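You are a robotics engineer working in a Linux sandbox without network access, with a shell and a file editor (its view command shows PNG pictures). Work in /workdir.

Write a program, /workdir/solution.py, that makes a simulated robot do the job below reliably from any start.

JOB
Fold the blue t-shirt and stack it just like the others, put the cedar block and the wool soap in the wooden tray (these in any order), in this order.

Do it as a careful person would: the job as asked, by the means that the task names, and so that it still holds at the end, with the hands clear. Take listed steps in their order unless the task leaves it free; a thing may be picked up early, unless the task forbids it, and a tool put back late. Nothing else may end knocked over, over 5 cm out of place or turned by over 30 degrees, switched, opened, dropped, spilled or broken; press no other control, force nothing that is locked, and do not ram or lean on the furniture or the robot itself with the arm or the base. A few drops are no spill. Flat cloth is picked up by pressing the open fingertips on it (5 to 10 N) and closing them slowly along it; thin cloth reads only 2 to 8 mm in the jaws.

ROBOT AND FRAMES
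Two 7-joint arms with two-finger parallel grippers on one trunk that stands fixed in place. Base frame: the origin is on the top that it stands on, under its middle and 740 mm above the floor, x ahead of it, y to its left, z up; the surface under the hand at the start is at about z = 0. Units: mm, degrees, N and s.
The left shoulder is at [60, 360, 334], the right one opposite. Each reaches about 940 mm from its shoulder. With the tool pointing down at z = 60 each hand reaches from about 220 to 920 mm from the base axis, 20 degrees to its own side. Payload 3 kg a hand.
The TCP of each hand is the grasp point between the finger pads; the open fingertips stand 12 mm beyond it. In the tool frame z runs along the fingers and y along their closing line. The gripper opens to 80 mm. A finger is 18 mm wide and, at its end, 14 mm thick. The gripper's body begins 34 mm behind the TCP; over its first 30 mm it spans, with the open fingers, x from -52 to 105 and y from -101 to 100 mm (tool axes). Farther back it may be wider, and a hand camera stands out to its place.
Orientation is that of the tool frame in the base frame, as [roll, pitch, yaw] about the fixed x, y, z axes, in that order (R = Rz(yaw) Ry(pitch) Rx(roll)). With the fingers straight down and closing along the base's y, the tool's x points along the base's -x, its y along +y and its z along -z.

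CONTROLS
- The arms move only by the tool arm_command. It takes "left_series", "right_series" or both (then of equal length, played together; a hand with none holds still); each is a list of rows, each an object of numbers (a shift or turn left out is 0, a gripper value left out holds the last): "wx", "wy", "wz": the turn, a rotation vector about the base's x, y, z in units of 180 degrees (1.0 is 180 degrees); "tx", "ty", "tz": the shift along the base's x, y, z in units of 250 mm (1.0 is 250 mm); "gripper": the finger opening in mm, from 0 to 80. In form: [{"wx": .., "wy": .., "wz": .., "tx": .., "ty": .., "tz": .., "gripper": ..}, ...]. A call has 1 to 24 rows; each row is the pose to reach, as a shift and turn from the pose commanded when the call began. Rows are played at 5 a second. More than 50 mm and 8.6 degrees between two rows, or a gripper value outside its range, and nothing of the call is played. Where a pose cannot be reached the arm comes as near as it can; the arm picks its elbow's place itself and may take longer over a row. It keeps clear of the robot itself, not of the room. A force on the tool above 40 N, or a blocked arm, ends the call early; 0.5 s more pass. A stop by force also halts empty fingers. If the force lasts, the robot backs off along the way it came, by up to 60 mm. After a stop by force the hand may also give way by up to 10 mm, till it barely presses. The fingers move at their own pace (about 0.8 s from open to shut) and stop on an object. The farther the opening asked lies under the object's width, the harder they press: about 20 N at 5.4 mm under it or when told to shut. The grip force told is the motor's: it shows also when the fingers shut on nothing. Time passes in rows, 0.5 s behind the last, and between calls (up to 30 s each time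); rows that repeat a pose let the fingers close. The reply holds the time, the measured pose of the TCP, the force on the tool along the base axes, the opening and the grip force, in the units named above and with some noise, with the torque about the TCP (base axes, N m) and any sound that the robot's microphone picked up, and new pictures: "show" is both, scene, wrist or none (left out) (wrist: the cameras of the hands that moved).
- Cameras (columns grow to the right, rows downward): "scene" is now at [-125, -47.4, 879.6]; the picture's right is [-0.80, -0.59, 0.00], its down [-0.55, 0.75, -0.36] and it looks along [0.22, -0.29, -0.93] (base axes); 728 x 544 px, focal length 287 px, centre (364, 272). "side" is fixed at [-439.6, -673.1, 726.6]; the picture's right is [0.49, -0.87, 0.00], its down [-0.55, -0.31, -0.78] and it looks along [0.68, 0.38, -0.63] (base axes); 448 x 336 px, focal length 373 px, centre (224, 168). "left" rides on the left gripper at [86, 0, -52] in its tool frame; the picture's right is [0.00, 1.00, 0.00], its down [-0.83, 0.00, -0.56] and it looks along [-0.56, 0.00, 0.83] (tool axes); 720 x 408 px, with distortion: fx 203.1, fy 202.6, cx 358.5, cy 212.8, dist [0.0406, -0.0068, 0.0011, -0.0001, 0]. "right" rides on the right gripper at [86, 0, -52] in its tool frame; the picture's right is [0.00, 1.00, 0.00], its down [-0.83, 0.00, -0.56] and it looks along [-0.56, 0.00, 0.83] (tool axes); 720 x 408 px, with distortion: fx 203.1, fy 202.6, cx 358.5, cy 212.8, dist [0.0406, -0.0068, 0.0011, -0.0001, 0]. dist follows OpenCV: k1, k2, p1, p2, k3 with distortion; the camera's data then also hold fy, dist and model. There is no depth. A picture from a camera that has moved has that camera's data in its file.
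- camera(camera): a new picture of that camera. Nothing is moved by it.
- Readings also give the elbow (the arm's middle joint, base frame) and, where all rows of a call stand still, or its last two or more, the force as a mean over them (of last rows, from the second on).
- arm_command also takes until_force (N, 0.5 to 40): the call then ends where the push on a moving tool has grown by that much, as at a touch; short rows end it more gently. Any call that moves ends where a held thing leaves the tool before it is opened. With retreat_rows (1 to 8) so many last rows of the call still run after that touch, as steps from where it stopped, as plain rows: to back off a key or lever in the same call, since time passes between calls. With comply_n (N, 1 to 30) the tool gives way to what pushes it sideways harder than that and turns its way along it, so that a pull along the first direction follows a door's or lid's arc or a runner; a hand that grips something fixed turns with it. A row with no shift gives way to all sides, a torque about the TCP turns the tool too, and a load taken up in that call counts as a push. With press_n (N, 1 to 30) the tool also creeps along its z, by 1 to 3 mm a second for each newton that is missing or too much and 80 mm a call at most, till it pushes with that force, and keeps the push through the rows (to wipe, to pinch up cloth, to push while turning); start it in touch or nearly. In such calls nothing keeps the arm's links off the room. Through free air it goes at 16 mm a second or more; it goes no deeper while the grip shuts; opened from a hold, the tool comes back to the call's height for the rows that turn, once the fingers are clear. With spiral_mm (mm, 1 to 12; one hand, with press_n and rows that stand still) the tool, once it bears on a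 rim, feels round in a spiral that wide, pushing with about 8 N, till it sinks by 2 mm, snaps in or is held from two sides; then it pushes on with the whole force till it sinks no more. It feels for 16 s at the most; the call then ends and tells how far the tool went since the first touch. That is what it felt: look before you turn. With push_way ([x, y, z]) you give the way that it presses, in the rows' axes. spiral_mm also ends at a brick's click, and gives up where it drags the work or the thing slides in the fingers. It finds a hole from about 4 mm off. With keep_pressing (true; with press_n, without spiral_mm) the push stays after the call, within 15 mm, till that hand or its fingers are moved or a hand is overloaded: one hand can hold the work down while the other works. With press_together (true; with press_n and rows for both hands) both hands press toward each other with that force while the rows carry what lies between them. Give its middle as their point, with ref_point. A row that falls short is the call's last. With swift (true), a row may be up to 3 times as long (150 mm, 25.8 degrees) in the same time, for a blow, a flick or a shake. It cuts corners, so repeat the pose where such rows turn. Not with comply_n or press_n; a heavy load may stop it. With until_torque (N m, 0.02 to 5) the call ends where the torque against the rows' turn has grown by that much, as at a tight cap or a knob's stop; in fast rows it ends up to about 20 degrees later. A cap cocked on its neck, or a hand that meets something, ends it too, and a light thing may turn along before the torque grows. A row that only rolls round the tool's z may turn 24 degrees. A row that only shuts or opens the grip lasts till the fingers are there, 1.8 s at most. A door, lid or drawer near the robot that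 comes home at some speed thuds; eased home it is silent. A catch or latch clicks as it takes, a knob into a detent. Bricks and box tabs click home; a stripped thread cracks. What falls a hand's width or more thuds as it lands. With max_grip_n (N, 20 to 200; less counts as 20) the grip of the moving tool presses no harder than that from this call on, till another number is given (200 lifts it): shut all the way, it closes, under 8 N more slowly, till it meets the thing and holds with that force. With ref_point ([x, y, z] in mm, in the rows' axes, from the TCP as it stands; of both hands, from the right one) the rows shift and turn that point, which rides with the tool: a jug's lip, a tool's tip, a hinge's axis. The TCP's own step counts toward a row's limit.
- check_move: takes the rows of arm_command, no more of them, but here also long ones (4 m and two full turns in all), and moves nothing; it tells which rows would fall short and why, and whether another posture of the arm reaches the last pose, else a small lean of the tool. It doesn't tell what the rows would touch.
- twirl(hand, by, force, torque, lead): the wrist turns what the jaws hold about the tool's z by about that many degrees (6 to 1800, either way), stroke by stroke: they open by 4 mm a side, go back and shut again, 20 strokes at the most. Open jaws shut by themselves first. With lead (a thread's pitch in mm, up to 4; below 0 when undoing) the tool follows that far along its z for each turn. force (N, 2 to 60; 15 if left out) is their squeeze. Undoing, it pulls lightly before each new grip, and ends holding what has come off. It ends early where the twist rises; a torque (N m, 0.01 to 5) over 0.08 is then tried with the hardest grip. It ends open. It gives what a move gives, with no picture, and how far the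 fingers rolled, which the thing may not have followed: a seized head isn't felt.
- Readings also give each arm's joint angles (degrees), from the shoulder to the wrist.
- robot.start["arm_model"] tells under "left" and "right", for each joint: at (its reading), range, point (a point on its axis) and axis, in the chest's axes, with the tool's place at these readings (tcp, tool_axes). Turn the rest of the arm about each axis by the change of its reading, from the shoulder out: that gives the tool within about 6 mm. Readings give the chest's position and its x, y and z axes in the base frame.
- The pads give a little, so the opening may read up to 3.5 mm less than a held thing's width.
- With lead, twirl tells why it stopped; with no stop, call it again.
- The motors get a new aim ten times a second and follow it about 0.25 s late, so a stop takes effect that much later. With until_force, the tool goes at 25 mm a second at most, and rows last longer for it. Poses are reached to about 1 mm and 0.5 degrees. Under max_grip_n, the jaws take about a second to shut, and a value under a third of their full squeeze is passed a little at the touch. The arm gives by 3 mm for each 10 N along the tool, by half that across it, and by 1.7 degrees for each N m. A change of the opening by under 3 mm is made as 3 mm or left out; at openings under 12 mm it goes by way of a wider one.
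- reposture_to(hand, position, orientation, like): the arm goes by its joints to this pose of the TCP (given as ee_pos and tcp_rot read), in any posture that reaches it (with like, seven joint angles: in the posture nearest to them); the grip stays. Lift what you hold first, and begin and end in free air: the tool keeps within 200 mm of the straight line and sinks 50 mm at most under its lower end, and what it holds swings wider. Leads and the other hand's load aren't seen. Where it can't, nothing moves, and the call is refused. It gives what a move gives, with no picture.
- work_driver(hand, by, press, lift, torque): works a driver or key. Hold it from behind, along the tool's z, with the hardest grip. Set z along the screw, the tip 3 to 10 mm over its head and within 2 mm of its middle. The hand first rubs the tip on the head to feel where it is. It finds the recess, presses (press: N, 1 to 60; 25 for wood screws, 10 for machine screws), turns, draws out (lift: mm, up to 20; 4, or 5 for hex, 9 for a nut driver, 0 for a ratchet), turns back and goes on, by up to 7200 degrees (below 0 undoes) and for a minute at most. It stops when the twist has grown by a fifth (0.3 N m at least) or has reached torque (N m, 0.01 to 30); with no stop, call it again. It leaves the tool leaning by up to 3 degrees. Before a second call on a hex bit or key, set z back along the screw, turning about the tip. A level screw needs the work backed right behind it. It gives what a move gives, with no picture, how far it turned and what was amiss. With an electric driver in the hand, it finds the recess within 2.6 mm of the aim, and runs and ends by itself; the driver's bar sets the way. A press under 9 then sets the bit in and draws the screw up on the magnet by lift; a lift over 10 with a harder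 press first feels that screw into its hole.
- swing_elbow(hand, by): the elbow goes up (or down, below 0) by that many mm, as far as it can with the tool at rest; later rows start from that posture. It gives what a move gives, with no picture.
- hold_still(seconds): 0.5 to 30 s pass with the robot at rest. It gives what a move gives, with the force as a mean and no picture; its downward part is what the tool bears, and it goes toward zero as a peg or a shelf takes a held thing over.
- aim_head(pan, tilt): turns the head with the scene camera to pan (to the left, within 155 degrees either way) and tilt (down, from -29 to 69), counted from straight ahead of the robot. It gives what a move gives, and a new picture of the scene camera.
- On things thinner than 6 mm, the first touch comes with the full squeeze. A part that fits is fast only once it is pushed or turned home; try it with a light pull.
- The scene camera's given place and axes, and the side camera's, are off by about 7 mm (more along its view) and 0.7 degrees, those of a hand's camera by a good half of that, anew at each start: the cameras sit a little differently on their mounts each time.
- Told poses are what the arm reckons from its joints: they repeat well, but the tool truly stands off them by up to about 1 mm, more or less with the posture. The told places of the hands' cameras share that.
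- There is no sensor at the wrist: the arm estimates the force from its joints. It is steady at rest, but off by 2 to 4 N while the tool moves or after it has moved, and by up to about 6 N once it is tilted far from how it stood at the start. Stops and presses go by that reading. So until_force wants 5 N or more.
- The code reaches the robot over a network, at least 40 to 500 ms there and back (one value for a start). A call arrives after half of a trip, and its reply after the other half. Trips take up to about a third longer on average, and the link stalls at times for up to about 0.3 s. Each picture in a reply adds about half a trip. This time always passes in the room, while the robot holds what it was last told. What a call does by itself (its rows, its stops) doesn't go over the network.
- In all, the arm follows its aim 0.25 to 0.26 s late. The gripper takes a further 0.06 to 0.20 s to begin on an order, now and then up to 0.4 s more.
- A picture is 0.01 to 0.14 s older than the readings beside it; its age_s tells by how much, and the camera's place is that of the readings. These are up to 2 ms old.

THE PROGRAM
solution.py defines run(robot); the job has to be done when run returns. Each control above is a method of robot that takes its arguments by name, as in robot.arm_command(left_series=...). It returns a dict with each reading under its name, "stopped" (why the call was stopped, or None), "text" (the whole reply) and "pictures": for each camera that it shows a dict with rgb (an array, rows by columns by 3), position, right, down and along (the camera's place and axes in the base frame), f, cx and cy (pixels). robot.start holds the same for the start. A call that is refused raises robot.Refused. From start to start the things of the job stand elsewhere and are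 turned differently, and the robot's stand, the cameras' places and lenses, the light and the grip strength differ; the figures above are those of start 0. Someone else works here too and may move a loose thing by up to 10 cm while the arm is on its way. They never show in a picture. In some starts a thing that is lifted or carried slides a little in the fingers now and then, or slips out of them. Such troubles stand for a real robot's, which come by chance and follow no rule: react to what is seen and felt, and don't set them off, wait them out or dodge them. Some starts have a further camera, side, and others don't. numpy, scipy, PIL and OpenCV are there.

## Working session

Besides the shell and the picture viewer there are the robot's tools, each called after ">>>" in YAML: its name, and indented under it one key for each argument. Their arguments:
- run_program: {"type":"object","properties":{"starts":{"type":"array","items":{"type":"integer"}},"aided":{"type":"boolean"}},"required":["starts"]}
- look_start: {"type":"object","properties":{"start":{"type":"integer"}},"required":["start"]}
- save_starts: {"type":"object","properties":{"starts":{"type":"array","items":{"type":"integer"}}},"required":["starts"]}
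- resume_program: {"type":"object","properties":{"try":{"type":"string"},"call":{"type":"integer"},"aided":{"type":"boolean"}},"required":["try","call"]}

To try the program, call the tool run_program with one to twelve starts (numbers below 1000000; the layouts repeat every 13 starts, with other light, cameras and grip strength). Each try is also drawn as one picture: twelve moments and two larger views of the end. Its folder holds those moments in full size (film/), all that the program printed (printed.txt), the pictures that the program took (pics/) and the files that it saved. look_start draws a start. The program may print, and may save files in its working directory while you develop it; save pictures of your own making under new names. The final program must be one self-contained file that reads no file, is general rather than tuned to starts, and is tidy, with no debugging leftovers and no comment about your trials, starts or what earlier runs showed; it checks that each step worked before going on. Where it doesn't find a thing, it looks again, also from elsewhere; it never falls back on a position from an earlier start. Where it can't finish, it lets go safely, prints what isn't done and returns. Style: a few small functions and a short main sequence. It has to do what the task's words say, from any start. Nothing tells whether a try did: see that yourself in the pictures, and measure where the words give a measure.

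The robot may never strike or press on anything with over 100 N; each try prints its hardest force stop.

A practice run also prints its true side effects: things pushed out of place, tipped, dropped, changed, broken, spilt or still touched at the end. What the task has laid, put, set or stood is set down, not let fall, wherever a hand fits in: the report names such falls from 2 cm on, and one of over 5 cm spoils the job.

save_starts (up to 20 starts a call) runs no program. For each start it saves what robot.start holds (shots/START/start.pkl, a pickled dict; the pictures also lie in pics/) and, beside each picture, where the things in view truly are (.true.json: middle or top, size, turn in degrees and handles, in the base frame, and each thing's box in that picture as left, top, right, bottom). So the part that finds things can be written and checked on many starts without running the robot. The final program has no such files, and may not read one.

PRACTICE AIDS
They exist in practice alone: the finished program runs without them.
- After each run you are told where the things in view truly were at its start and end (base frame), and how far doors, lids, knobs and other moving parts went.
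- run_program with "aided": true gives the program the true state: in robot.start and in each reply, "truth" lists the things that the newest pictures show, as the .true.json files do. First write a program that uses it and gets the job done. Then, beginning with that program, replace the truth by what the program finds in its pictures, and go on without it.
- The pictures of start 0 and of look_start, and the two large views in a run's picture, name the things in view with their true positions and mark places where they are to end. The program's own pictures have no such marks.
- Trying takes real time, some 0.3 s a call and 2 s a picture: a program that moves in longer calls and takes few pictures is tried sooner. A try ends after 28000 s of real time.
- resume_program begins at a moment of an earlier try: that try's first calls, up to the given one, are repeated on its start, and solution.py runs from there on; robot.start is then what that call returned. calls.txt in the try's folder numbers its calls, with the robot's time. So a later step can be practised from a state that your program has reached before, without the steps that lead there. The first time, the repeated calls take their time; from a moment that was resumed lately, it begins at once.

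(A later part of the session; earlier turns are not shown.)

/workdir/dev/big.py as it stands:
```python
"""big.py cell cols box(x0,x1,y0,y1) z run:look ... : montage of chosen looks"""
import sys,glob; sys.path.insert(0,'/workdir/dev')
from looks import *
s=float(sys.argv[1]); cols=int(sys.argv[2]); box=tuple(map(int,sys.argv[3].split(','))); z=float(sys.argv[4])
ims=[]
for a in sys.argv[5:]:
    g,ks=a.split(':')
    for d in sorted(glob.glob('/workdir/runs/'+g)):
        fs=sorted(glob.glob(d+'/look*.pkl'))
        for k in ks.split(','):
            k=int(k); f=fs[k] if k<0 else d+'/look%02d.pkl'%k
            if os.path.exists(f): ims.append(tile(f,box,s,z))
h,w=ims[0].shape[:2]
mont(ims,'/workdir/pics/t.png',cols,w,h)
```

>>> run_program:
  starts: [78,79,80,81,82,83,84,85]
  aided: true

```text
start 78: the program ran to its end; ended at 1102 s after 512 calls; force stops 0; side effects: market tray was pushed out of place; dyed tee is still touched; picture: runs/035_start78/film.png
truly, at the start (base frame, mm): blue tie-dyed t-shirt middle [172.0, -134.0, 32.0], its own corners (two of the hem, then the upper outer ends) [[251.0, -129.0, 1.0], [179.0, -139.0, 1.0], [123.0, -36.0, 1.0], [227.0, -211.0, 1.0]], the middle of its top edge [88.0, -112.0, 5.0], 21% lying open; cedar block middle [314.0, -477.0, 10.0], turned -116.0 degrees; market tray top [114.0, -621.0, 6.0], turned -86.0 degrees; wool soap middle [376.0, -483.0, 10.0], turned -79.0 degrees; folded teal t-shirt middle [108.0, -586.0, 37.0], turned -85.0 degrees; folded purple t-shirt middle [117.0, -581.0, 16.0], turned -87.0 degrees; wooden tray middle [114.0, -621.0, 11.0], turned -86.0 degrees
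truly, at the end (base frame, mm): blue tie-dyed t-shirt middle [259.0, -5.0, 59.0], its own corners (two of the hem, then the upper outer ends) [[355.0, 32.0, 60.0], [320.0, -62.0, 58.0], [250.0, 30.0, 56.0], [257.0, -37.0, 56.0]], the middle of its top edge [368.0, -6.0, 51.0], 28% lying open; cedar block middle [544.0, -549.0, 10.0], turned -91.0 degrees; market tray top [255.0, -42.0, 6.0], turned -90.0 degrees; wool soap middle [543.0, -669.0, 10.0], turned -90.0 degrees; folded teal t-shirt middle [251.0, -6.0, 37.0], turned -89.0 degrees; folded purple t-shirt middle [259.0, -5.0, 16.0], turned -91.0 degrees; wooden tray middle [255.0, -42.0, 11.0], turned -90.0 degrees

start 79: the program ran to its end; ended at 1102 s after 459 calls; force stops 0; side effects: dyed tee is still touched; picture: runs/035_start79/film.png
truly, at the start (base frame, mm): blue tie-dyed t-shirt middle [172.0, -134.0, 32.0], its own corners (two of the hem, then the upper outer ends) [[251.0, -129.0, 1.0], [179.0, -139.0, 1.0], [123.0, -36.0, 1.0], [227.0, -211.0, 1.0]], the middle of its top edge [88.0, -112.0, 5.0], 21% lying open; cedar block middle [299.0, -473.0, 10.0], turned -111.0 degrees; market tray top [120.0, -618.0, 6.0], turned -90.0 degrees; wool soap middle [399.0, -484.0, 10.0], turned -97.0 degrees
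truly, at the end (base frame, mm): blue tie-dyed t-shirt middle [401.0, -6.0, 256.0], its own corners (two of the hem, then the upper outer ends) [[380.0, -164.0, 58.0], [329.0, 112.0, 81.0], [400.0, 222.0, 374.0], [399.0, -227.0, 370.0]], the middle of its top edge [381.0, 8.0, 263.0], 18% lying open; cedar block middle [299.0, -473.0, 10.0], turned -111.0 degrees; market tray top [120.0, -618.0, 6.0], turned -90.0 degrees; wool soap middle [399.0, -484.0, 10.0], turned -97.0 degrees

start 80: the program ran to its end; ended at 1103 s after 419 calls; force stops 0; side effects: none; picture: runs/035_start80/film.png
truly, at the start (base frame, mm): blue tie-dyed t-shirt middle [172.0, -134.0, 32.0], its own corners (two of the hem, then the upper outer ends) [[251.0, -129.0, 1.0], [179.0, -139.0, 1.0], [123.0, -36.0, 1.0], [227.0, -211.0, 1.0]], the middle of its top edge [88.0, -112.0, 5.0], 21% lying open; cedar block middle [311.0, -460.0, 10.0], turned -95.0 degrees; market tray top [115.0, -647.0, 6.0], turned -95.0 degrees; wool soap middle [369.0, -469.0, 10.0], turned -97.0 degrees
truly, at the end (base frame, mm): blue tie-dyed t-shirt middle [423.0, 193.0, 22.0], its own corners (two of the hem, then the upper outer ends) [[429.0, 182.0, 2.0], [503.0, 173.0, 2.0], [500.0, 118.0, 1.0], [373.0, 188.0, 1.0]], the middle of its top edge [375.0, 122.0, 25.0], 22% lying open; cedar block middle [311.0, -460.0, 10.0], turned -95.0 degrees; market tray top [115.0, -647.0, 6.0], turned -95.0 degrees; wool soap middle [369.0, -469.0, 10.0], turned -97.0 degrees

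start 81: the program ran to its end; ended at 619 s after 282 calls; force stops 0; side effects: none; picture: runs/035_start81/film.png
truly, at the start (base frame, mm): blue tie-dyed t-shirt middle [172.0, -134.0, 32.0], its own corners (two of the hem, then the upper outer ends) [[251.0, -129.0, 1.0], [179.0, -139.0, 1.0], [123.0, -36.0, 1.0], [227.0, -211.0, 1.0]], the middle of its top edge [88.0, -112.0, 5.0], 21% lying open; cedar block middle [285.0, -465.0, 10.0], turned -95.0 degrees; market tray top [107.0, -652.0, 6.0], turned -90.0 degrees; wool soap middle [362.0, -466.0, 10.0], turned -104.0 degrees; folded teal t-shirt middle [103.0, -616.0, 37.0], turned -89.0 degrees; folded purple t-shirt middle [111.0, -614.0, 16.0], turned -90.0 degrees; wooden tray middle [107.0, -652.0, 11.0], turned -90.0 degrees
truly, at the end (base frame, mm): blue tie-dyed t-shirt middle [104.0, -598.0, 60.0], its own corners (two of the hem, then the upper outer ends) [[189.0, -579.0, 63.0], [200.0, -640.0, 53.0], [134.0, -548.0, 57.0], [108.0, -636.0, 60.0]], the middle of its top edge [218.0, -597.0, 53.0], 27% lying open; cedar block middle [76.0, -729.0, 16.0], turned -179.0 degrees; market tray top [114.0, -633.0, 6.0], turned -90.0 degrees; wool soap middle [173.0, -726.0, 16.0], turned -179.0 degrees; folded teal t-shirt middle [110.0, -598.0, 37.0], turned -89.0 degrees; folded purple t-shirt middle [118.0, -596.0, 16.0], turned -91.0 degrees

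start 82: the program ran to its end; ended at 668 s after 300 calls; force stops 0; side effects: none; picture: runs/035_start82/film.png
truly, at the start (base frame, mm): blue tie-dyed t-shirt middle [172.0, -134.0, 32.0], its own corners (two of the hem, then the upper outer ends) [[251.0, -129.0, 1.0], [179.0, -139.0, 1.0], [123.0, -36.0, 1.0], [227.0, -211.0, 1.0]], the middle of its top edge [88.0, -112.0, 5.0], 21% lying open; cedar block middle [284.0, -443.0, 10.0], turned -92.0 degrees; market tray top [103.0, -666.0, 6.0], turned -91.0 degrees; wool soap middle [370.0, -481.0, 10.0], turned -69.0 degrees
truly, at the end (base frame, mm): blue tie-dyed t-shirt middle [102.0, -594.0, 61.0], its own corners (two of the hem, then the upper outer ends) [[204.0, -559.0, 51.0], [174.0, -630.0, 57.0], [70.0, -626.0, 61.0], [111.0, -613.0, 66.0]], the middle of its top edge [213.0, -603.0, 52.0], 28% lying open; cedar block middle [55.0, -738.0, 16.0], turned 180.0 degrees; market tray top [102.0, -628.0, 6.0], turned -90.0 degrees; wool soap middle [57.0, -731.0, 36.0], turned -179.0 degrees; folded teal t-shirt middle [99.0, -592.0, 37.0], turned -90.0 degrees; folded purple t-shirt middle [106.0, -591.0, 16.0], turned -91.0 degrees

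start 83: the program ran to its end; ended at 1105 s after 489 calls; force stops 2, the hardest at 41 N; side effects: market tray was pushed out of place; dyed tee is still touched; picture: runs/035_start83/film.png
truly, at the start (base frame, mm): blue tie-dyed t-shirt middle [172.0, -134.0, 32.0], its own corners (two of the hem, then the upper outer ends) [[251.0, -129.0, 1.0], [179.0, -139.0, 1.0], [123.0, -36.0, 1.0], [227.0, -211.0, 1.0]], the middle of its top edge [88.0, -112.0, 5.0], 21% lying open; cedar block middle [296.0, -481.0, 10.0], turned -96.0 degrees; market tray top [106.0, -631.0, 6.0], turned -89.0 degrees; wool soap middle [400.0, -459.0, 10.0], turned -89.0 degrees
truly, at the end (base frame, mm): blue tie-dyed t-shirt middle [423.0, 328.0, 449.0], its own corners (two of the hem, then the upper outer ends) [[375.0, 308.0, 251.0], [458.0, 340.0, 233.0], [416.0, 334.0, 526.0], [457.0, 324.0, 537.0]], the middle of its top edge [482.0, 350.0, 471.0], 12% lying open; cedar block middle [551.0, -549.0, 10.0], turned -90.0 degrees; market tray top [279.0, -33.0, 6.0], turned -90.0 degrees; wool soap middle [550.0, -669.0, 10.0], turned -89.0 degrees; folded teal t-shirt middle [274.0, 2.0, 37.0], turned -89.0 degrees; wooden tray middle [279.0, -33.0, 11.0], turned -90.0 degrees; folded purple t-shirt middle [282.0, 4.0, 16.0], turned -91.0 degrees

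start 84: the program ran to its end; ended at 708 s after 293 calls; force stops 0; side effects: none; picture: runs/035_start84/film.png
truly, at the start (base frame, mm): blue tie-dyed t-shirt middle [172.0, -134.0, 32.0], its own corners (two of the hem, then the upper outer ends) [[251.0, -129.0, 1.0], [179.0, -139.0, 1.0], [123.0, -36.0, 1.0], [227.0, -211.0, 1.0]], the middle of its top edge [88.0, -112.0, 5.0], 21% lying open; cedar block middle [302.0, -465.0, 10.0], turned -86.0 degrees; market tray top [117.0, -648.0, 6.0], turned -90.0 degrees; wool soap middle [366.0, -440.0, 10.0], turned -105.0 degrees; folded teal t-shirt middle [113.0, -612.0, 37.0], turned -89.0 degrees; folded purple t-shirt middle [121.0, -611.0, 16.0], turned -90.0 degrees; wooden tray middle [117.0, -648.0, 11.0], turned -90.0 degrees
truly, at the end (base frame, mm): blue tie-dyed t-shirt middle [113.0, -590.0, 60.0], its own corners (two of the hem, then the upper outer ends) [[217.0, -571.0, 64.0], [198.0, -624.0, 63.0], [122.0, -574.0, 52.0], [125.0, -624.0, 57.0]], the middle of its top edge [226.0, -589.0, 62.0], 27% lying open; cedar block middle [76.0, -730.0, 16.0], turned 180.0 degrees; market tray top [118.0, -629.0, 6.0], turned -90.0 degrees; wool soap middle [166.0, -731.0, 16.0], turned -180.0 degrees; folded teal t-shirt middle [115.0, -593.0, 37.0], turned -90.0 degrees; folded purple t-shirt middle [123.0, -592.0, 16.0], turned -91.0 degrees

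start 85: the program ran to its end; ended at 583 s after 269 calls; force stops 0; side effects: none; picture: runs/035_start85/film.png
truly, at the start (base frame, mm): blue tie-dyed t-shirt middle [172.0, -134.0, 32.0], its own corners (two of the hem, then the upper outer ends) [[251.0, -129.0, 1.0], [179.0, -139.0, 1.0], [123.0, -36.0, 1.0], [227.0, -211.0, 1.0]], the middle of its top edge [88.0, -112.0, 5.0], 21% lying open; cedar block middle [311.0, -452.0, 10.0], turned -83.0 degrees; market tray top [119.0, -647.0, 6.0], turned -88.0 degrees; wool soap middle [376.0, -474.0, 10.0], turned -95.0 degrees; folded teal t-shirt middle [114.0, -611.0, 37.0], turned -88.0 degrees; folded purple t-shirt middle [124.0, -608.0, 16.0], turned -89.0 degrees
truly, at the end (base frame, mm): blue tie-dyed t-shirt middle [117.0, -588.0, 59.0], its own corners (two of the hem, then the upper outer ends) [[204.0, -563.0, 59.0], [208.0, -641.0, 60.0], [110.0, -556.0, 56.0], [124.0, -573.0, 60.0]], the middle of its top edge [230.0, -593.0, 53.0], 29% lying open; cedar block middle [76.0, -731.0, 16.0], turned -180.0 degrees; market tray top [120.0, -632.0, 6.0], turned -90.0 degrees; wool soap middle [166.0, -733.0, 16.0], turned -180.0 degrees; folded teal t-shirt middle [117.0, -596.0, 37.0], turned -90.0 degrees; folded purple t-shirt middle [125.0, -595.0, 16.0], turned -91.0 degrees
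```

```bash
cd /workdir; for s in 78 79 80 83; do echo "=== $s"; sed 's/axes=[^>]*>//g' runs/035_start$s/log.txt | grep -E "^> (loosen|drag_out|spread|draw_sleeve|fold_side|fold_in_half|fold |stack|lift_off|set_aside|put_in)|TROUBLE|< fold_fit|^LOOK|SHORT|STOP|REFUSED|< extent|< stack" | sed -E 's/^(LOOK [0-9]+).*/\1/; s/Shirt<[^>]*>//g; s/Layout<.*>//; s/ +/ /g; s/\{opening.*//' | cut -c1-70 | tr '\n' '|' | fold -w 4000; echo; done
```

```text
=== 78
> fold |LOOK 1|> loosen |LOOK 2|> drag_out left [166, -134] -60 1 |LOOK 3|> drag_out right [453, 73] -69.2 -1 |LOOK 4|> spread ([493, 81],[423, -314]) 482 330 |LOOK 5|< fold_fit (0.883,arr,[[160, 15], [-238, 340]])|> spread ([333, 110],[612, -221]) 462 330 |LOOK 6|< fold_fit (0.902,arr,[[226, 317], [-222, 308]])|> spread ([322, -135],[340, 136]) 299 435 |LOOK 7|> draw_sleeve left |LOOK 8|> fold_side left |LOOK 9|> fold_side right | SHORT want [[358, 84, 24], [593, -33, 24]] [[31, 23, 22, 134, -18, 26|< TROUBLE fold_side a fold was cut short|< TROUBLE fold a fold was cut short|> fold |LOOK 10|> loosen |LOOK 11|> drag_out left [438, 30] -60 1 |LOOK 12|> drag_out right [507, 159] -48.4 -1 |LOOK 13|> spread ([324, 110],[413, -298]) 482 330 | #146 323 STOP(stopped in row 1 (right hand): the force on the tool ch|LOOK 14|< fold_fit (0.803,arr,[[160, 15], [-148, 393]])|> spread ([392, -21],[560, 201]) 462 330 | #160 358 STOP(stopped in row 2 (left hand): the force on the tool cha|LOOK 15|< fold_fit (0.704,arr,[[160, 155], [-160, 75]])|> spread ([371, -128],[341, 125]) 462 330 | #174 392 STOP(stopped in row 1 (right hand): the force on the tool ch|LOOK 16|< fold_fit (0.845,arr,[[160, 85], [-160, 110]])|> spread ([345, 148],[349, -196]) 462 330 | #188 423 STOP(stopped in row 2 (left hand): the force on the tool cha|LOOK 17|< fold_fit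 (0.902,arr,[[226, 317], [-206, 277]])|> spread ([328, -101],[353, 169]) 299 435 | #202 453 STOP(stopped in row 1 (left hand): the force on the tool cha|LOOK 18|> draw_sleeve left |LOOK 19|> fold_side left |LOOK 20|> fold_side right |LOOK 21|< TROUBLE fold the sides are not folded in evenly|> fold |LOOK 22|> loosen |LOOK 23|> drag_out left [430, 6] -60 1 |LOOK 24|> drag_out right [385, 137] -103 -1 |LOOK 25|> drag_out left [487, 78] 75.9 1 |LOOK 26|> spread ([424, -99],[414, 300]) 482 330 | #299 653 STOP(stopped in row 2 (left hand): the force on the tool cha|LOOK 27|< fold_fit (0.832,arr,[[238, 340], [-130, 0]])|> spread ([619, -229],[309, 89]) 462 330 |LOOK 28|< fold_fit (0.875,arr,[[226, 317], [-222, 308]])|> drag_out left [608, 224] 0 -1 |LOOK 29|> spread ([348, 94],[407, -307]) 482 330 |LOOK 30|< fold_fit (0.854,arr,[[160, 50], [-238, 340]])|> spread ([349, 124],[603, -197]) 462 330 |LOOK 31|< fold_fit (0.866,arr,[[226, 317], [-222, 308]])|> spread ([346, -113],[321, 143]) 285 435 |LOOK 32|> draw_sleeve left |LOOK 33|> draw_sleeve right |LOOK 34|> fold_side left | SHORT want [[611, 35, 160], [356, -66, 160]] [[14, 36, 25, 97, -19, 5|LOOK 35|> fold_side right |LOOK 36|> fold_in_half |LOOK 37|> set_aside wool soap |LOOK 38|LOOK 39|> set_aside cedar block |LOOK 40|LOOK 41|LOOK 42|LOOK 43|LOOK 44|> stack_in_tray [116, -630] |LOOK 45|LOOK 46|LOOK 47|> stack Frame<centre=[258, -42] yaw=0 |LOOK 48|< extent [[-120, -55], [96, 124]]|LOOK 49|
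=== 79
> fold |LOOK 1|> loosen |LOOK 2|> drag_out left [172, -126] -60 1 |LOOK 3|> drag_out right [381, 87] -111 -1 |LOOK 4|> spread ([414, 137],[428, -289]) 482 330 |LOOK 5|< fold_fit (0.845,arr,[[200, 363], [-160, 40]])|> spread ([635, -240],[365, 90]) 462 330 |LOOK 6|< fold_fit (0.874,arr,[[210, 286], [-222, 308]])|> spread ([362, -145],[336, 125]) 299 435 |LOOK 7|> draw_sleeve left |LOOK 8|> draw_sleeve right |LOOK 9|> fold_side left |LOOK 10|> fold_side right |LOOK 11|< TROUBLE fold the sides are not folded in evenly|> fold |LOOK 12|> loosen |LOOK 13|> drag_out left [436, 14] -60 1 |LOOK 14|> drag_out right [455, 121] -60.5 -1 |LOOK 15|> drag_out left [483, 48] 68.9 1 |LOOK 16|> spread ([456, -127],[431, 300]) 482 330 |LOOK 17|< fold_fit (0.663,arr,[[160, 50], [-148, 393]])|> drag_out left [621, 206] 82.6 1 |LOOK 18|> spread ([523, -101],[433, 302]) 482 330 |LOOK 19|< fold_fit (0.747,arr,[[160, 50], [-148, 393]])|> spread ([406, 25],[561, -216]) 462 330 | #210 497 STOP(stopped in row 3 (left hand): the force on the tool cha|LOOK 20|< fold_fit (0.864,arr,[[210, 286], [-222, 308]])|> spread ([358, -147],[338, 126]) 302 435 | #224 532 STOP(stopped in row 1 (right hand): the force on the tool ch|LOOK 21|> draw_sleeve left |LOOK 22|> fold_side left | SHORT want [[598, 34, 160], [357, -66, 160]] [[15, 37, 24, 100, -20, |LOOK 23|> fold_side right |LOOK 24|< TROUBLE fold the sides are not folded in evenly|> fold |LOOK 25|> loosen |LOOK 26|> drag_out left [440, -4] -60 1 |LOOK 27|> drag_out right [467, 139] -59.3 -1 |LOOK 28|> spread ([386, 76],[422, -321]) 482 330 |LOOK 29|< fold_fit (0.696,arr,[[160, 15], [-148, 393]])|> drag_out left [616, 236] 76.8 1 |LOOK 30|> spread ([499, -99],[429, 303]) 482 330 | #335 788 STOP(stopped in row 1 (left hand): the force on the tool cha|LOOK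 31|< fold_fit (0.473,arr,[[0, 0], [0, 432]])|> drag_out left [610, 194] 89.6 1 |LOOK 32|> spread ([425, -113],[444, 317]) 482 330 | #360 848 STOP(stopped in row 1 (right hand): the force on the tool ch|LOOK 33|< fold_fit (0,None,None)|> drag_out right [654, -410] 50.5 -1 |LOOK 34|> spread ([401, 126],[415, -283]) 482 330 | #385 911 STOP(stopped in row 1 (left hand): the force on the tool cha|LOOK 35|< fold_fit (0.6,arr,[[0, 0], [0, 432]])|> drag_out right [624, -233] -79.3 -1 |LOOK 36|> spread ([474, 99],[428, -306]) 482 330 |LOOK 37|< fold_fit (0.531,arr,[[0, 0], [-22, 438]])|> drag_out right [607, -181] -92.4 -1 |LOOK 38|> drag_out left [441, 93] 126 1 |LOOK 39|> spread ([506, -98],[424, 300]) 482 330 | #446 1068 STOP(stopped in row 2 (left hand): the force on the tool ch|LOOK 40|< fold_fit (0.813,arr,[[160, 120], [-209, 357]])|> spread ([415, -148],[621, 224]) 462 330 |
=== 80
> fold |LOOK 1|> loosen |LOOK 2|> drag_out left [170, -134] -60 1 |LOOK 3|> drag_out right [381, 84] -106 -1 |LOOK 4|> spread ([422, 127],[440, -293]) 482 330 |LOOK 5|< fold_fit (0.865,arr,[[200, 363], [-160, 40]])|> spread ([621, -233],[364, 93]) 462 330 |LOOK 6|< fold_fit (0.877,arr,[[210, 286], [-222, 308]])|> spread ([347, -144],[339, 128]) 300 435 |LOOK 7|> draw_sleeve left |LOOK 8|> draw_sleeve right |LOOK 9|> fold_side left | SHORT want [[595, 39, 160], [357, -50, 160]] [[16, 41, 23, 99, -22, 4|LOOK 10|> fold_side right |LOOK 11|< TROUBLE fold the sides are not folded in evenly|> fold |LOOK 12|> loosen |LOOK 13|> drag_out left [444, -4] -60 1 |LOOK 14|> drag_out right [335, 147] -149 -1 |LOOK 15|> drag_out left [478, 95] 52.5 1 |LOOK 16|> drag_out right [335, -91] -135 -1 |LOOK 17|> spread ([438, 133],[423, -286]) 482 330 |LOOK 18|< fold_fit (0.722,arr,[[160, 0], [-140, 398]])|> spread ([404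, 25],[535, -209]) 462 330 | #196 513 STOP(stopped in row 2 (right hand): the force on the tool ch|LOOK 19|< fold_fit (0.614,arr,[[196, 258], [-160, 180]])|> drag_out left [335, 150] 161 1 |LOOK 20|> spread ([465, -139],[449, 297]) 482 330 |LOOK 21|< fold_fit (0.748,arr,[[160, 0], [-140, 398]])|> spread ([396, 38],[575, -246]) 462 330 | #235 617 STOP(stopped in row 2 (left hand): the force on the tool cha|LOOK 22|< fold_fit (0.633,arr,[[0, 0], [0, 432]])|> drag_out right [613, -190] -61.2 -1 |LOOK 23|> spread ([345, 112],[426, -324]) 482 330 |LOOK 24|< fold_fit (0.722,arr,[[0, 0], [-22, 438]])|> drag_out right [607, -217] -78.8 -1 |LOOK 25|> spread ([486, 110],[431, -310]) 482 330 |LOOK 26|< fold_fit (0.836,arr,[[230, 345], [-160, 75]])|> spread ([601, -204],[367, 129]) 462 330 | #299 794 STOP(stopped in row 1 (left hand): the force on the tool cha|LOOK 27|< fold_fit (0.877,arr,[[226, 317], [-222, 308]])|> drag_out left [610, 218] 0 -1 |LOOK 28|> drag_out left [395, 81] 139 1 |LOOK 29|> spread ([442, -106],[421, 297]) 482 330 |LOOK 30|< fold_fit (0.833,arr,[[160, 50], [-209, 357]])|> spread ([344, 97],[606, -194]) 462 330 | #349 937 STOP(stopped in row 1 (right hand): the force on the tool ch|LOOK 31|< fold_fit (0.874,arr,[[226, 317], [-222, 308]])|> spread ([337, 135],[322, -124]) 288 435 |LOOK 32|> draw_sleeve left |LOOK 33|> draw_sleeve right |LOOK 34|< TROUBLE fold the shirt does not lie flat|> fold |LOOK 35|> loosen |LOOK 36|> drag_out left [428, 0] -60 1 |LOOK 37|> drag_out right [504, 110] -49.3 -1 |
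=== 83
> fold |LOOK 1|> loosen |LOOK 2|> drag_out left [168, -124] -60 1 |LOOK 3|> drag_out right [385, 90] -112 -1 |LOOK 4|> spread ([426, 136],[422, -291]) 482 330 |LOOK 5|< fold_fit (0.855,arr,[[230, 345], [-160, 40]])|> spread ([626, -229],[349, 93]) 462 330 |LOOK 6|< fold_fit (0.88,arr,[[226, 317], [-222, 308]])|> spread ([328, 132],[347, -141]) 302 435 |LOOK 7|> draw_sleeve left |LOOK 8|> draw_sleeve right |LOOK 9|> fold_side left |LOOK 10|> fold_side right |LOOK 11|> fold_in_half | SHORT want [[217, 26, 49]] [[38, 22, 14, 154, -45, 7, 5]]|< TROUBLE scoop a move was cut short: out of reach|< TROUBLE fold_in_half a move was cut short: out of reach|< TROUBLE fold a move was cut short: out of reach| SHORT want [[235, 25, 160], [262, -112, 160]] [[36, 20, 17, 154, -43,|> fold |LOOK 12|> loosen |LOOK 13|> drag_out left [418, -50] -60 1 |LOOK 14|> drag_out right [369, 132] -155 -1 |LOOK 15|> drag_out left [410, 69] 133 1 |LOOK 16|> drag_out right [406, -67] -74 -1 |LOOK 17|> drag_out left [494, 44] 76.2 1 |LOOK 18|> spread ([389, -123],[433, 302]) 482 330 |LOOK 19|< fold_fit (0.633,arr,[[0, 0], [-22, 438]])|> drag_out left [619, 226] 79.1 1 |LOOK 20|> spread ([447, -102],[438, 309]) 482 330 | #231 524 STOP(stopped in row 1 (left hand): the force on the tool cha|LOOK 21|< fold_fit (0.494,arr,[[0, 0], [0, 432]])|> drag_out left [604, 199] 127 1 |LOOK 22|> drag_out right [514, -100] -37.2 -1 |LOOK 23|> spread ([420, 108],[412, -296]) 482 330 | #267 614 STOP(stopped in row 2 (left hand): the force on the tool cha|LOOK 24|< fold_fit (0.553,arr,[[0, 0], [0, 432]])|> drag_out left [599, 202] 82.7 1 |LOOK 25|> spread ([437, -98],[446, 306]) 482 330 |LOOK 26|< fold_fit (0.579,arr,[[160, 0], [-140, 398]])|> drag_out left [637, 149] 88.3 1 |LOOK 27|> spread ([499, -97],[434, 301])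 482 330 |LOOK 28|< fold_fit (0.827,arr,[[160, 50], [-209, 357]])|> spread ([367, 110],[620, -231]) 462 330 |LOOK 29|< fold_fit (0.877,arr,[[210, 286], [-222, 308]])|> spread ([348, -137],[338, 132]) 297 435 |LOOK 30|> draw_sleeve left |LOOK 31|> fold_side left | SHORT want [[596, 39, 160], [350, -51, 160]] [[13, 35, 27, 99, -20, 5|LOOK 32|> fold_side right |LOOK 33|> fold_in_half |LOOK 34|> set_aside wool soap |LOOK 35|LOOK 36|> set_aside cedar block |LOOK 37|LOOK 38|LOOK 39|> stack_in_tray [103, -630] |LOOK 40|LOOK 41|LOOK 42|> stack Frame<centre=[265, -36] yaw=0 |LOOK 43|< extent [[-109, -44], [102, 132]]|LOOK 44| #465 1046 STOP(stopped in row 4 (left hand): the force on the tool pa| SHORT want [[439, 72, 18], [462, -64, 18]] [[19, 25, 15, 139, -21, 18| #466 1047 STOP(stopped in row 3 (left hand): the force on the tool pa| SHORT want [[462, 75, 18], [484, -61, 18]] [[18, 26, 16, 138, -21, 18|LOOK 45|LOOK 46|< TROUBLE extent no shirt lies in the tray|< stack False|> lift_off Frame<centre=[265, -36] yaw=0 |LOOK 47|LOOK 48|
```

```bash
cd /workdir && python3 dev/big.py 1.9 5 150,700,-300,300 5 '035*78:17,18,19,20,21' '035*79:6,7,9,10,11' '035*79:20,21,22,23,24' '035*80:6,7,9,10,11' 2>&1 | tail -3
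```

```text
(no output)
```

View /workdir/pics/t.png

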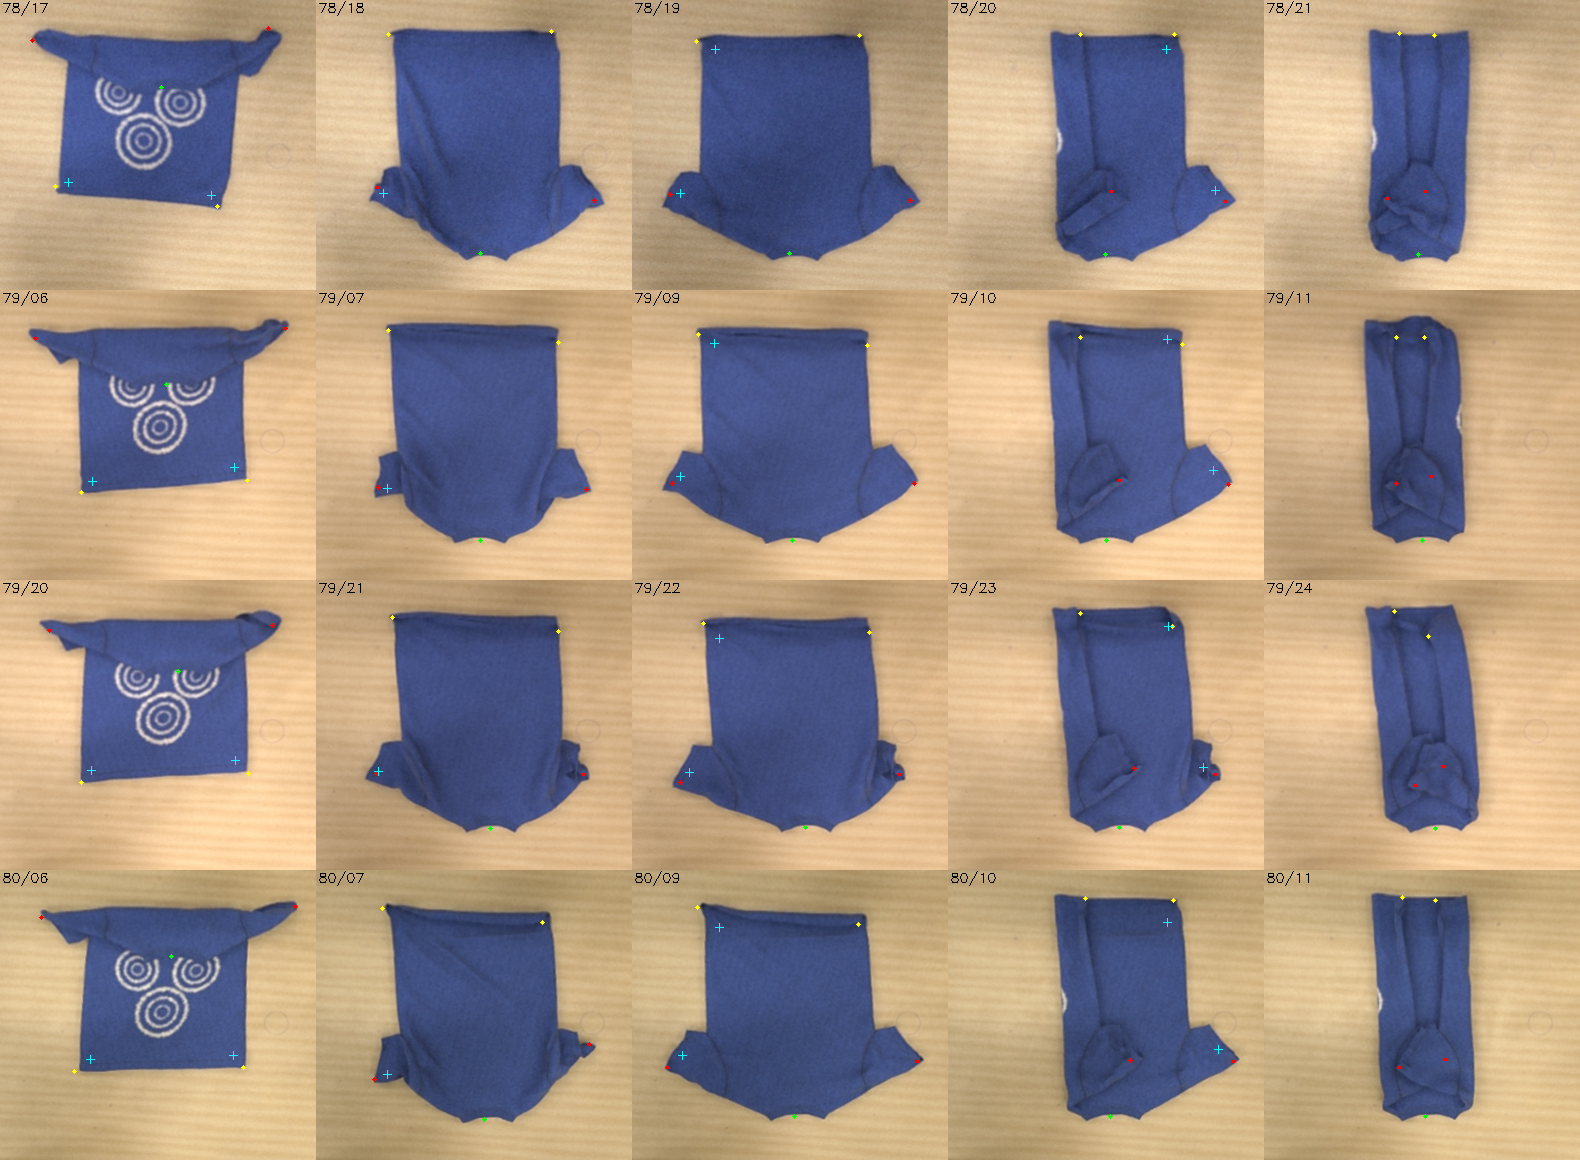

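```bash
cd /workdir && for s in 78 79 80 81 82 83 84 85; do echo "=== $s"; sed 's/axes=[^>]*>//g' runs/035_start$s/log.txt | grep -B1 -E "sides are not|^> fold_in_half|not folded neatly|does not lie flat" | grep -E "layout|TROUBLE" | cut -c1-200; done; python3 dev/big.py 0.8 3 180,680,-180,180 5 '035*78:21' '035*79:11' '035*80:11'
```

```text
=== 78
  layout Frame<centre=[633, 2] yaw=-1.17  len 425 widths [182, 182, 180, 176, 176, 166, 172, 172, 174, 176, 174] print 0.0 sleeves [-387, 84] [-397, -78]
< TROUBLE fold the sides are not folded in evenly
  layout Frame<centre=[642, 14] yaw=4.91  len 428 widths [185, 187, 185, 185, 185, 175, 179, 177, 177, 177, 179] print 0.0 sleeves [-400, 89] [-406, -81]
=== 79
  layout Frame<centre=[641, 23] yaw=2.34  len 415 widths [168, 172, 174, 174, 172, 160, 170, 168, 170, 172, 170] print 0.0 sleeves [-386, 85] [-398, -83]
< TROUBLE fold the sides are not folded in evenly
  layout Frame<centre=[646, 16] yaw=5.73  len 423 widths [165, 171, 175, 179, 180, 177, 178, 176, 176, 176, 177] print 0.0 sleeves [-383, 91] [-404, -76]
< TROUBLE fold the sides are not folded in evenly
=== 80
  layout Frame<centre=[646, 4] yaw=2.25  len 417 widths [174, 174, 172, 168, 170, 162, 168, 170, 170, 174, 172] print 0.0 sleeves [-393, 84] [-392, -81]
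< TROUBLE fold the sides are not folded in evenly
  layout Frame<centre=[614, 10] yaw=4.27  len 379 widths [295, 299, 301, 303, 305, 307] print 0.0 sleeves [-286, 232] [-290, -231]
< TROUBLE fold the shirt does not lie flat
=== 81
  layout Frame<centre=[636, 14] yaw=0.0483  len 432 widths [174, 178, 178, 178, 178, 170, 176, 174, 176, 178, 176] print 0.0 sleeves [-402, 88] [-406, -80]
=== 82
  layout Frame<centre=[616, -40] yaw=-2.8  len 410 widths [178, 181, 181, 180, 178, 175, 178, 176, 178, 181, 178] print 0.0 sleeves [-381, 88] [-380, -92]
=== 83
  layout Frame<centre=[615, -49] yaw=-0.872  len 422 widths [178, 176, 178, 178, 178, 170, 174, 176, 178, 184, 184] print 0.0 sleeves [-352, 91] [-393, -99]
  layout Frame<centre=[628, 32] yaw=5.69  len 411 widths [179, 182, 182, 182, 180, 177, 180, 179, 181, 181, 177] print 0.0 sleeves [-375, 88] [-384, -82]
=== 84
  layout Frame<centre=[632, -8] yaw=-1.82  len 424 widths [172, 172, 174, 172, 174, 166, 174, 172, 174, 176, 178] print 0.0 sleeves [-395, 86] [-400, -81]
=== 85
  layout Frame<centre=[646, 16] yaw=-1.61  len 431 widths [182, 184, 186, 188, 188, 184, 182, 182, 182, 182, 182] print 0.0 sleeves [-401, 87] [-404, -77]
```

View /workdir/pics/t.png

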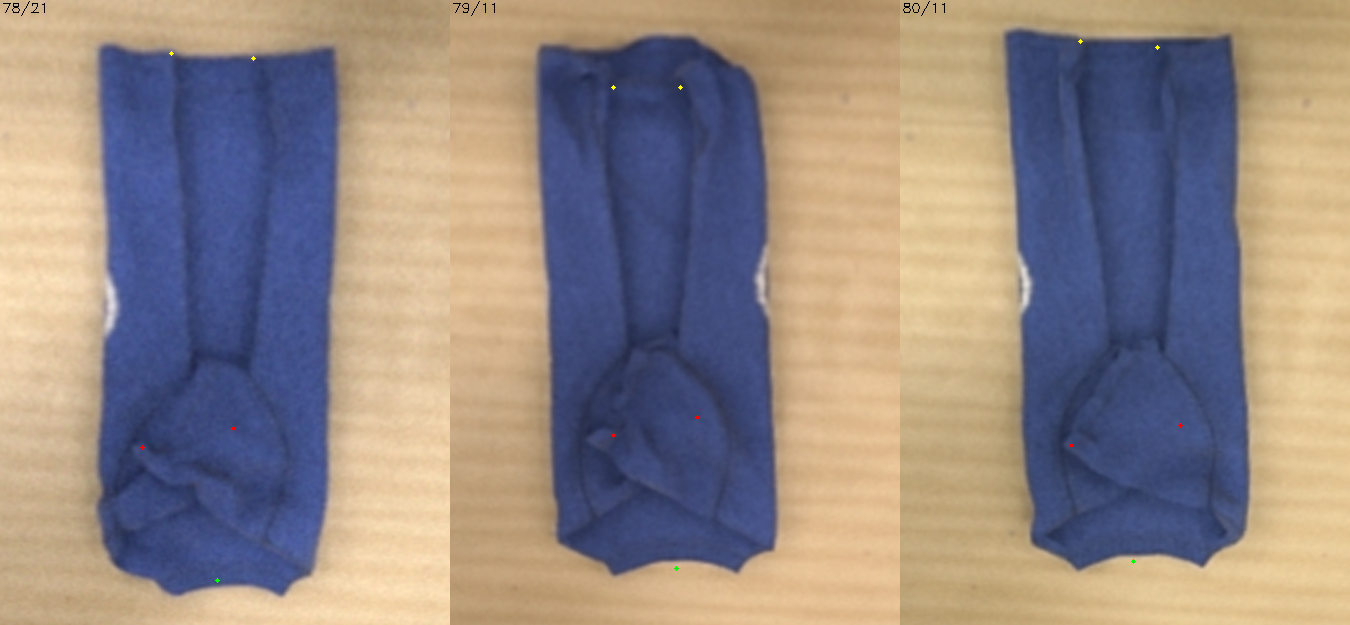

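```bash
cd /workdir && sed 's/axes=[^>]*>//g' runs/035_start78/log.txt | awk '/^LOOK 7 /{f=1} /^LOOK 10 /{f=0} f' | cut -c1-210; echo; sed 's/axes=[^>]*>//g' runs/035_start83/log.txt | awk '/^LOOK 11 /{f=1} /^LOOK 12 /{f=0} f' | cut -c1-210;  python3 dev/big.py 1.9 5 150,700,-300,300 5 '035*78:6,7,8,9,10' '035*83:6,7,8,9,10' '035*82:6,7,8,9,10'
```

```text
LOOK 7 #71 [([[621, 144, 13], [625, -160, 16], [310, -191, 4], [383, 196, 1]], [236, 42, 3], 28.0)]
    #72 169 reposture_to  l [430, 480, 300] w80.0 f[2, -1, 1] q[-20,-26,2,150,1,56,-19]
  layout Frame<centre=[632, -5] yaw=-7.58  len 411 widths [318, 316, 316, 316, 315, 315] print 0.0 sleeves [-303, 169] [-293, -240]
  layout Frame<centre=[632, -5] yaw=-7.58  len 411 widths [318, 316, 316, 316, 315, 315] print 0.0 sleeves [-303, 169] [-293, -240]
  layout Frame<centre=[632, -5] yaw=-7.58  len 411 widths [318, 316, 316, 316, 315, 315] print 0.0 sleeves [-303, 169] [-293, -240]
> draw_sleeve  Layout<shirt=Shirt<centre=[437, 8] printed=[] print_area=0> frame=Frame<centre=[632, -5] yaw=-7.58  length=411> left 
> scoop  {left:([359, 183],R,[0, 1])} {opening:36}
    #73 171 reposture_to  l [362, 202, 133] w80.0 f[1, 1, 0] q[14,-11,16,167,7,24,16]
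    #74 172   l [362, 201, 49] w35.7 f[1, 1, 1] q[13,10,10,164,-15,6,31]
    #75 174   l [362, 201, 17] w35.7 f[0, 1, 12] q[21,18,2,162,-20,-1,34]
    #76 175   l [360, 184, 17] w2.9 f[2, 4, 10] q[24,19,2,161,-19,0,36]
    #77 178   l [367, 259, 18] w2.9 f[0, 0, 4] q[15,17,-3,165,-22,-2,27]
    #78 180   l [370, 278, 52] w16.8 f[1, 0, 0] q[0,8,10,168,-18,4,20]
    #79 181   l [369, 278, 160] w80.0 f[2, 1, 1] q[-3,-21,22,170,16,30,-4]
    #80 182 reposture_to  l [430, 481, 300] w80.0 f[0, 1, 0] q[-21,-26,3,150,2,56,-20]
    #81 185 reposture_to  l [510, 0, 419] w80.0 f[2, 1, 2] q[24,15,12,84,10,99,36]
LOOK 8 #82 [([[613, 169, 13], [616, -134, 17], [303, -185, 6], [393, 268, 1]], [236, 67, 3], 28.0)]
    #83 188 reposture_to  l [430, 480, 300] w80.0 f[3, 1, 1] q[-19,-26,1,150,1,56,-18]
  layout Frame<centre=[622, 21] yaw=-7.31  len 400 widths [319, 319, 320, 322, 322, 323] print 0.0 sleeves [-285, 229] [-288, -256]
  layout Frame<centre=[622, 21] yaw=-7.31  len 400 widths [319, 319, 320, 322, 322, 323] print 0.0 sleeves [-285, 229] [-288, -256]
> fold_side  Shirt<centre=[428, 36] printed=[] print_area=0> Layout<shirt=Shirt<centre=[428, 36] printed=[] print_area=0> frame=Frame<centre=[622, 21] yaw=-7.31  length=400> left 
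> scoop  {left:([384, 254],R,[0, 1]),right:([617, 154],R,[0, 1])} 
    #84 190 reposture_to  l [387, 276, 133] w80.0 f[0, 1, 0] q[10,-11,5,168,2,23,6]
    #85 193 reposture_to  r [620, 177, 133] w80.0 f[-1, 2, -1] q[26,60,30,60,-29,66,62]
    #86 194   l [387, 276, 48] w42.0 f[0, 0, 1] q[11,10,2,165,-5,5,11] r [619, 176, 49] w41.8 f[-1, -1, -1] q[28,68,27,58,-29,60,62]
    #87 195   l [387, 276, 16] w42.0 f[0, 1, 8] q[12,18,1,163,-6,-1,11] r [620, 177, 16] w41.8 f[-2, 1, 2] q[30,72,26,54,-30,59,62]
    #88 197   l [386, 255, 16] w3.2 f[0, 3, 10] q[16,18,1,163,-5,-1,14] r [617, 156, 16] w6.7 f[-1, 4, 4] q[26,68,26,64,-30,55,63]
    #89 200   l [358, 40, 24] w3.2 f[2, 0, 2] q[36,23,8,147,-15,11,51] r [607, 79, 26] w4.1 f[-2, 2, 2] q[16,56,27,86,-32,46,63]
    #90 202   l [353, 11, 58] w25.2 f[0, 1, 0] q[37,19,11,145,-12,17,51] r [603, 49, 58] w25.5 f[-1, 2, -2] q[12,49,28,94,-31,45,62]
    #91 204   l [353, 11, 160] w79.5 f[-1, 1, 0] q[33,2,17,146,-1,32,43] r [603, 49, 160] w80.0 f[0, 2, -3] q[8,39,34,95,-26,53,59]
    #92 206 reposture_to  r [430, -480, 300] w80.0 f[1, 2, -2] q[-19,-26,1,150,1,56,-18]
    #93 209 reposture_to  l [429, 480, 300] w79.5 f[1, 1, -1] q[-20,-26,2,150,1,56,-19]
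    #94 211 reposture_to  l [510, 0, 420] w79.5 f[2, 2, 1] q[24,15,12,84,10,99,36]
LOOK 9 #95 [([[587, 42, 23], [627, -127, 17], [301, -184, 6], [369, 24, 16]], [236, 68, 2], 40.0)]
    #96 214 reposture_to  l [430, 480, 301] w79.5 f[1, 1, -1] q[-20,-26,2,150,1,56,-19]
> fold_side  Shirt<centre=[426, -7] printed=[] print_area=0> Layout<shirt=Shirt<centre=[428, 36] printed=[] print_area=0> frame=Frame<centre=[622, 21] yaw=-7.31  length=400> right 
> scoop  {right:([327, -159],R,[0, -1]),left:([584, -105],R,[0, -1])} 
    #97 216 reposture_to  r [323, -181, 133] w80.0 f[0, 0, 0] q[20,-15,18,171,10,24,35]
    #98 219 reposture_to  l [580, -128, 133] w79.5 f[1, 1, 2] q[26,44,22,86,-19,53,46]
    #99 220   l [582, -127, 49] w41.5 f[1, 2, 0] q[28,53,19,84,-21,47,47] r [324, -181, 49] w42.0 f[0, 2, -2] q[19,9,9,168,-19,4,55]
    #100 222   l [582, -127, 16] w41.5 f[1, 1, 2] q[29,57,18,82,-22,45,48] r [324, -181, 14] w42.0 f[1, 1, 2] q[32,18,-4,165,-24,-4,59]
    #101 223   l [584, -107, 16] w2.0 f[1, 0, 3] q[27,55,18,86,-22,43,47] r [327, -160, 14] w2.3 f[-1, -1, 3] q[32,19,-1,163,-22,-2,61]
    #102 227   l [594, -36, 36] w2.0 f[2, 1, 1] q[14,48,25,97,-29,41,46] r [356, 62, 79] w2.6 f[-1, 2, -1] q[31,23,22,134,-18,26,75]
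    SHORT want [[358, 84, 24], [593, -33, 24]] [[31, 23, 22, 134, -18, 26, 75], [14, 48, 25, 97, -29, 41, 46]]
< TROUBLE fold_side a fold was cut short
< TROUBLE fold a fold was cut short
    #103 227   r [356, 62, 59] w2.6 f[-2, 1, -2] q[32,26,20,133,-20,24,77]
    #104 228   l [593, -36, 36] w22.0 f[1, 1, 1] q[14,48,25,97,-29,41,46] r [356, 62, 59] w22.6 f[-2, 1, -2] q[32,26,20,133,-20,24,77]
    #105 230   l [593, -36, 160] w79.5 f[0, 0, 0] q[1,40,41,99,-32,54,48] r [355, 62, 160] w79.8 f[0, 2, -1] q[26,11,28,134,-8,36,68]
    #106 233 reposture_to  l [430, 480, 300] w79.5 f[2, 0, -1] q[-20,-26,2,150,1,56,-19]
    #107 236 reposture_to  r [430, -480, 300] w79.8 f[0, 2, -2] q[-19,-26,2,150,1,56,-19]
> fold  
    #108 238 reposture_to  l [380, -40, 420] w79.5 f[1, 2, 2] q[35,1,10,104,15,92,44]

LOOK 11 #119 [([[622, -14, 15], [608, -78, 15], [362, -76, 15], [319, -66, 15]], [197, -64, 3], 41.0)]
    #120 270 reposture_to  l [430, 480, 300] w80.1 f[0, -2, 0] q[-19,-26,1,150,1,56,-19]
  layout Frame<centre=[615, -49] yaw=-0.872  len 422 widths [178, 176, 178, 178, 178, 170, 174, 176, 178, 184, 184] print 0.0 sleeves [-352, 91] [-393, -99]
> fold_in_half  Layout<shirt=Shirt<centre=[409, -47] printed=[] print_area=0> frame=Frame<centre=[615, -49] yaw=-0.872  length=422> 
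> scoop  {left:((238,26),R,[-1, 0]),right:((236,-112),R,[-1, 0])} 15 46 
    #121 273 reposture_to  l [214, 26, 135] w80.1 f[-1, 1, 0] q[36,-8,32,162,9,25,-32]
    #122 275 reposture_to  r [211, -112, 136] w80.1 f[1, 0, 1] q[25,-24,46,174,37,29,-55]
    #123 277   l [213, 26, 50] w46.0 f[0, 0, 1] q[43,13,17,160,-23,9,-9] r [212, -112, 50] w46.0 f[2, 0, 4] ODD [-25,-37,109,164,88,35,-88]
    #124 279   l [213, 26, 17] w46.2 f[1, 0, 5] q[53,20,5,157,-32,3,-2] r [212, -112, 16] w46.0 f[0, 1, 6] ODD [-26,-54,116,162,101,47,-92]
    #125 282   l [235, 26, 16] w0.0 f[-1, -2, 5] q[39,22,13,154,-46,7,6] r [233, -112, 16] w2.4 f[-1, 0, 7] ODD [-27,-62,114,160,103,56,-94]
    #126 283   l [235, 25, 16] w52.6 f[-1, -1, 3] q[38,22,14,154,-45,7,5]
    SHORT want [[217, 26, 49]] [[38, 22, 14, 154, -45, 7, 5]]
< TROUBLE scoop a move was cut short: out of reach
< TROUBLE fold_in_half a move was cut short: out of reach
< TROUBLE fold a move was cut short: out of reach
    #127 285   l [236, 26, 16] w72.4 f[-2, -2, 2] q[39,22,13,154,-46,7,6] r [233, -112, 17] w22.4 f[0, 1, 0] ODD [-27,-62,114,160,102,56,-94]
    #128 286   l [235, 26, 25] w72.6 f[0, -1, -1] q[36,20,17,154,-43,8,3] r [233, -112, 17] w22.4 f[0, 1, 0] ODD [-27,-62,114,160,102,56,-94]
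    SHORT want [[235, 25, 160], [262, -112, 160]] [[36, 20, 17, 154, -43, 8, 3], [-27, -62, 114, 160, 102, 56, -94]]
    #129 288 reposture_to  l [430, 480, 300] w72.6 f[1, 0, 0] q[-19,-26,1,150,0,56,-18]
    #130 291   r [430, -480, 299] w22.4 f[1, 1, 2] q[-81,-48,57,147,42,70,-141]
    #131 295 reposture_to  r [430, -480, 300] w22.4 f[1, 1, 0] q[-20,-26,2,150,1,56,-18]
> fold  
    #132 296   l [430, 480, 310] w79.6 f[0, -1, 0] q[-19,-27,1,149,0,57,-18] r [430, -480, 310] w80.1 f[0, 1, 1] q[-20,-27,2,149,1,57,-18]
    #133 297 reposture_to  r [430, -480, 300] w80.1 f[1, 1, 1] q[-20,-26,2,150,1,56,-18]
    #134 298 reposture_to  l [430, 480, 300] w79.6 f[-2, 0, 1] q[-19,-26,1,150,0,56,-18]
    #135 300 reposture_to  l [380, -41, 420] w79.6 f[-1, -1, -1] q[36,1,9,103,15,92,44]
```

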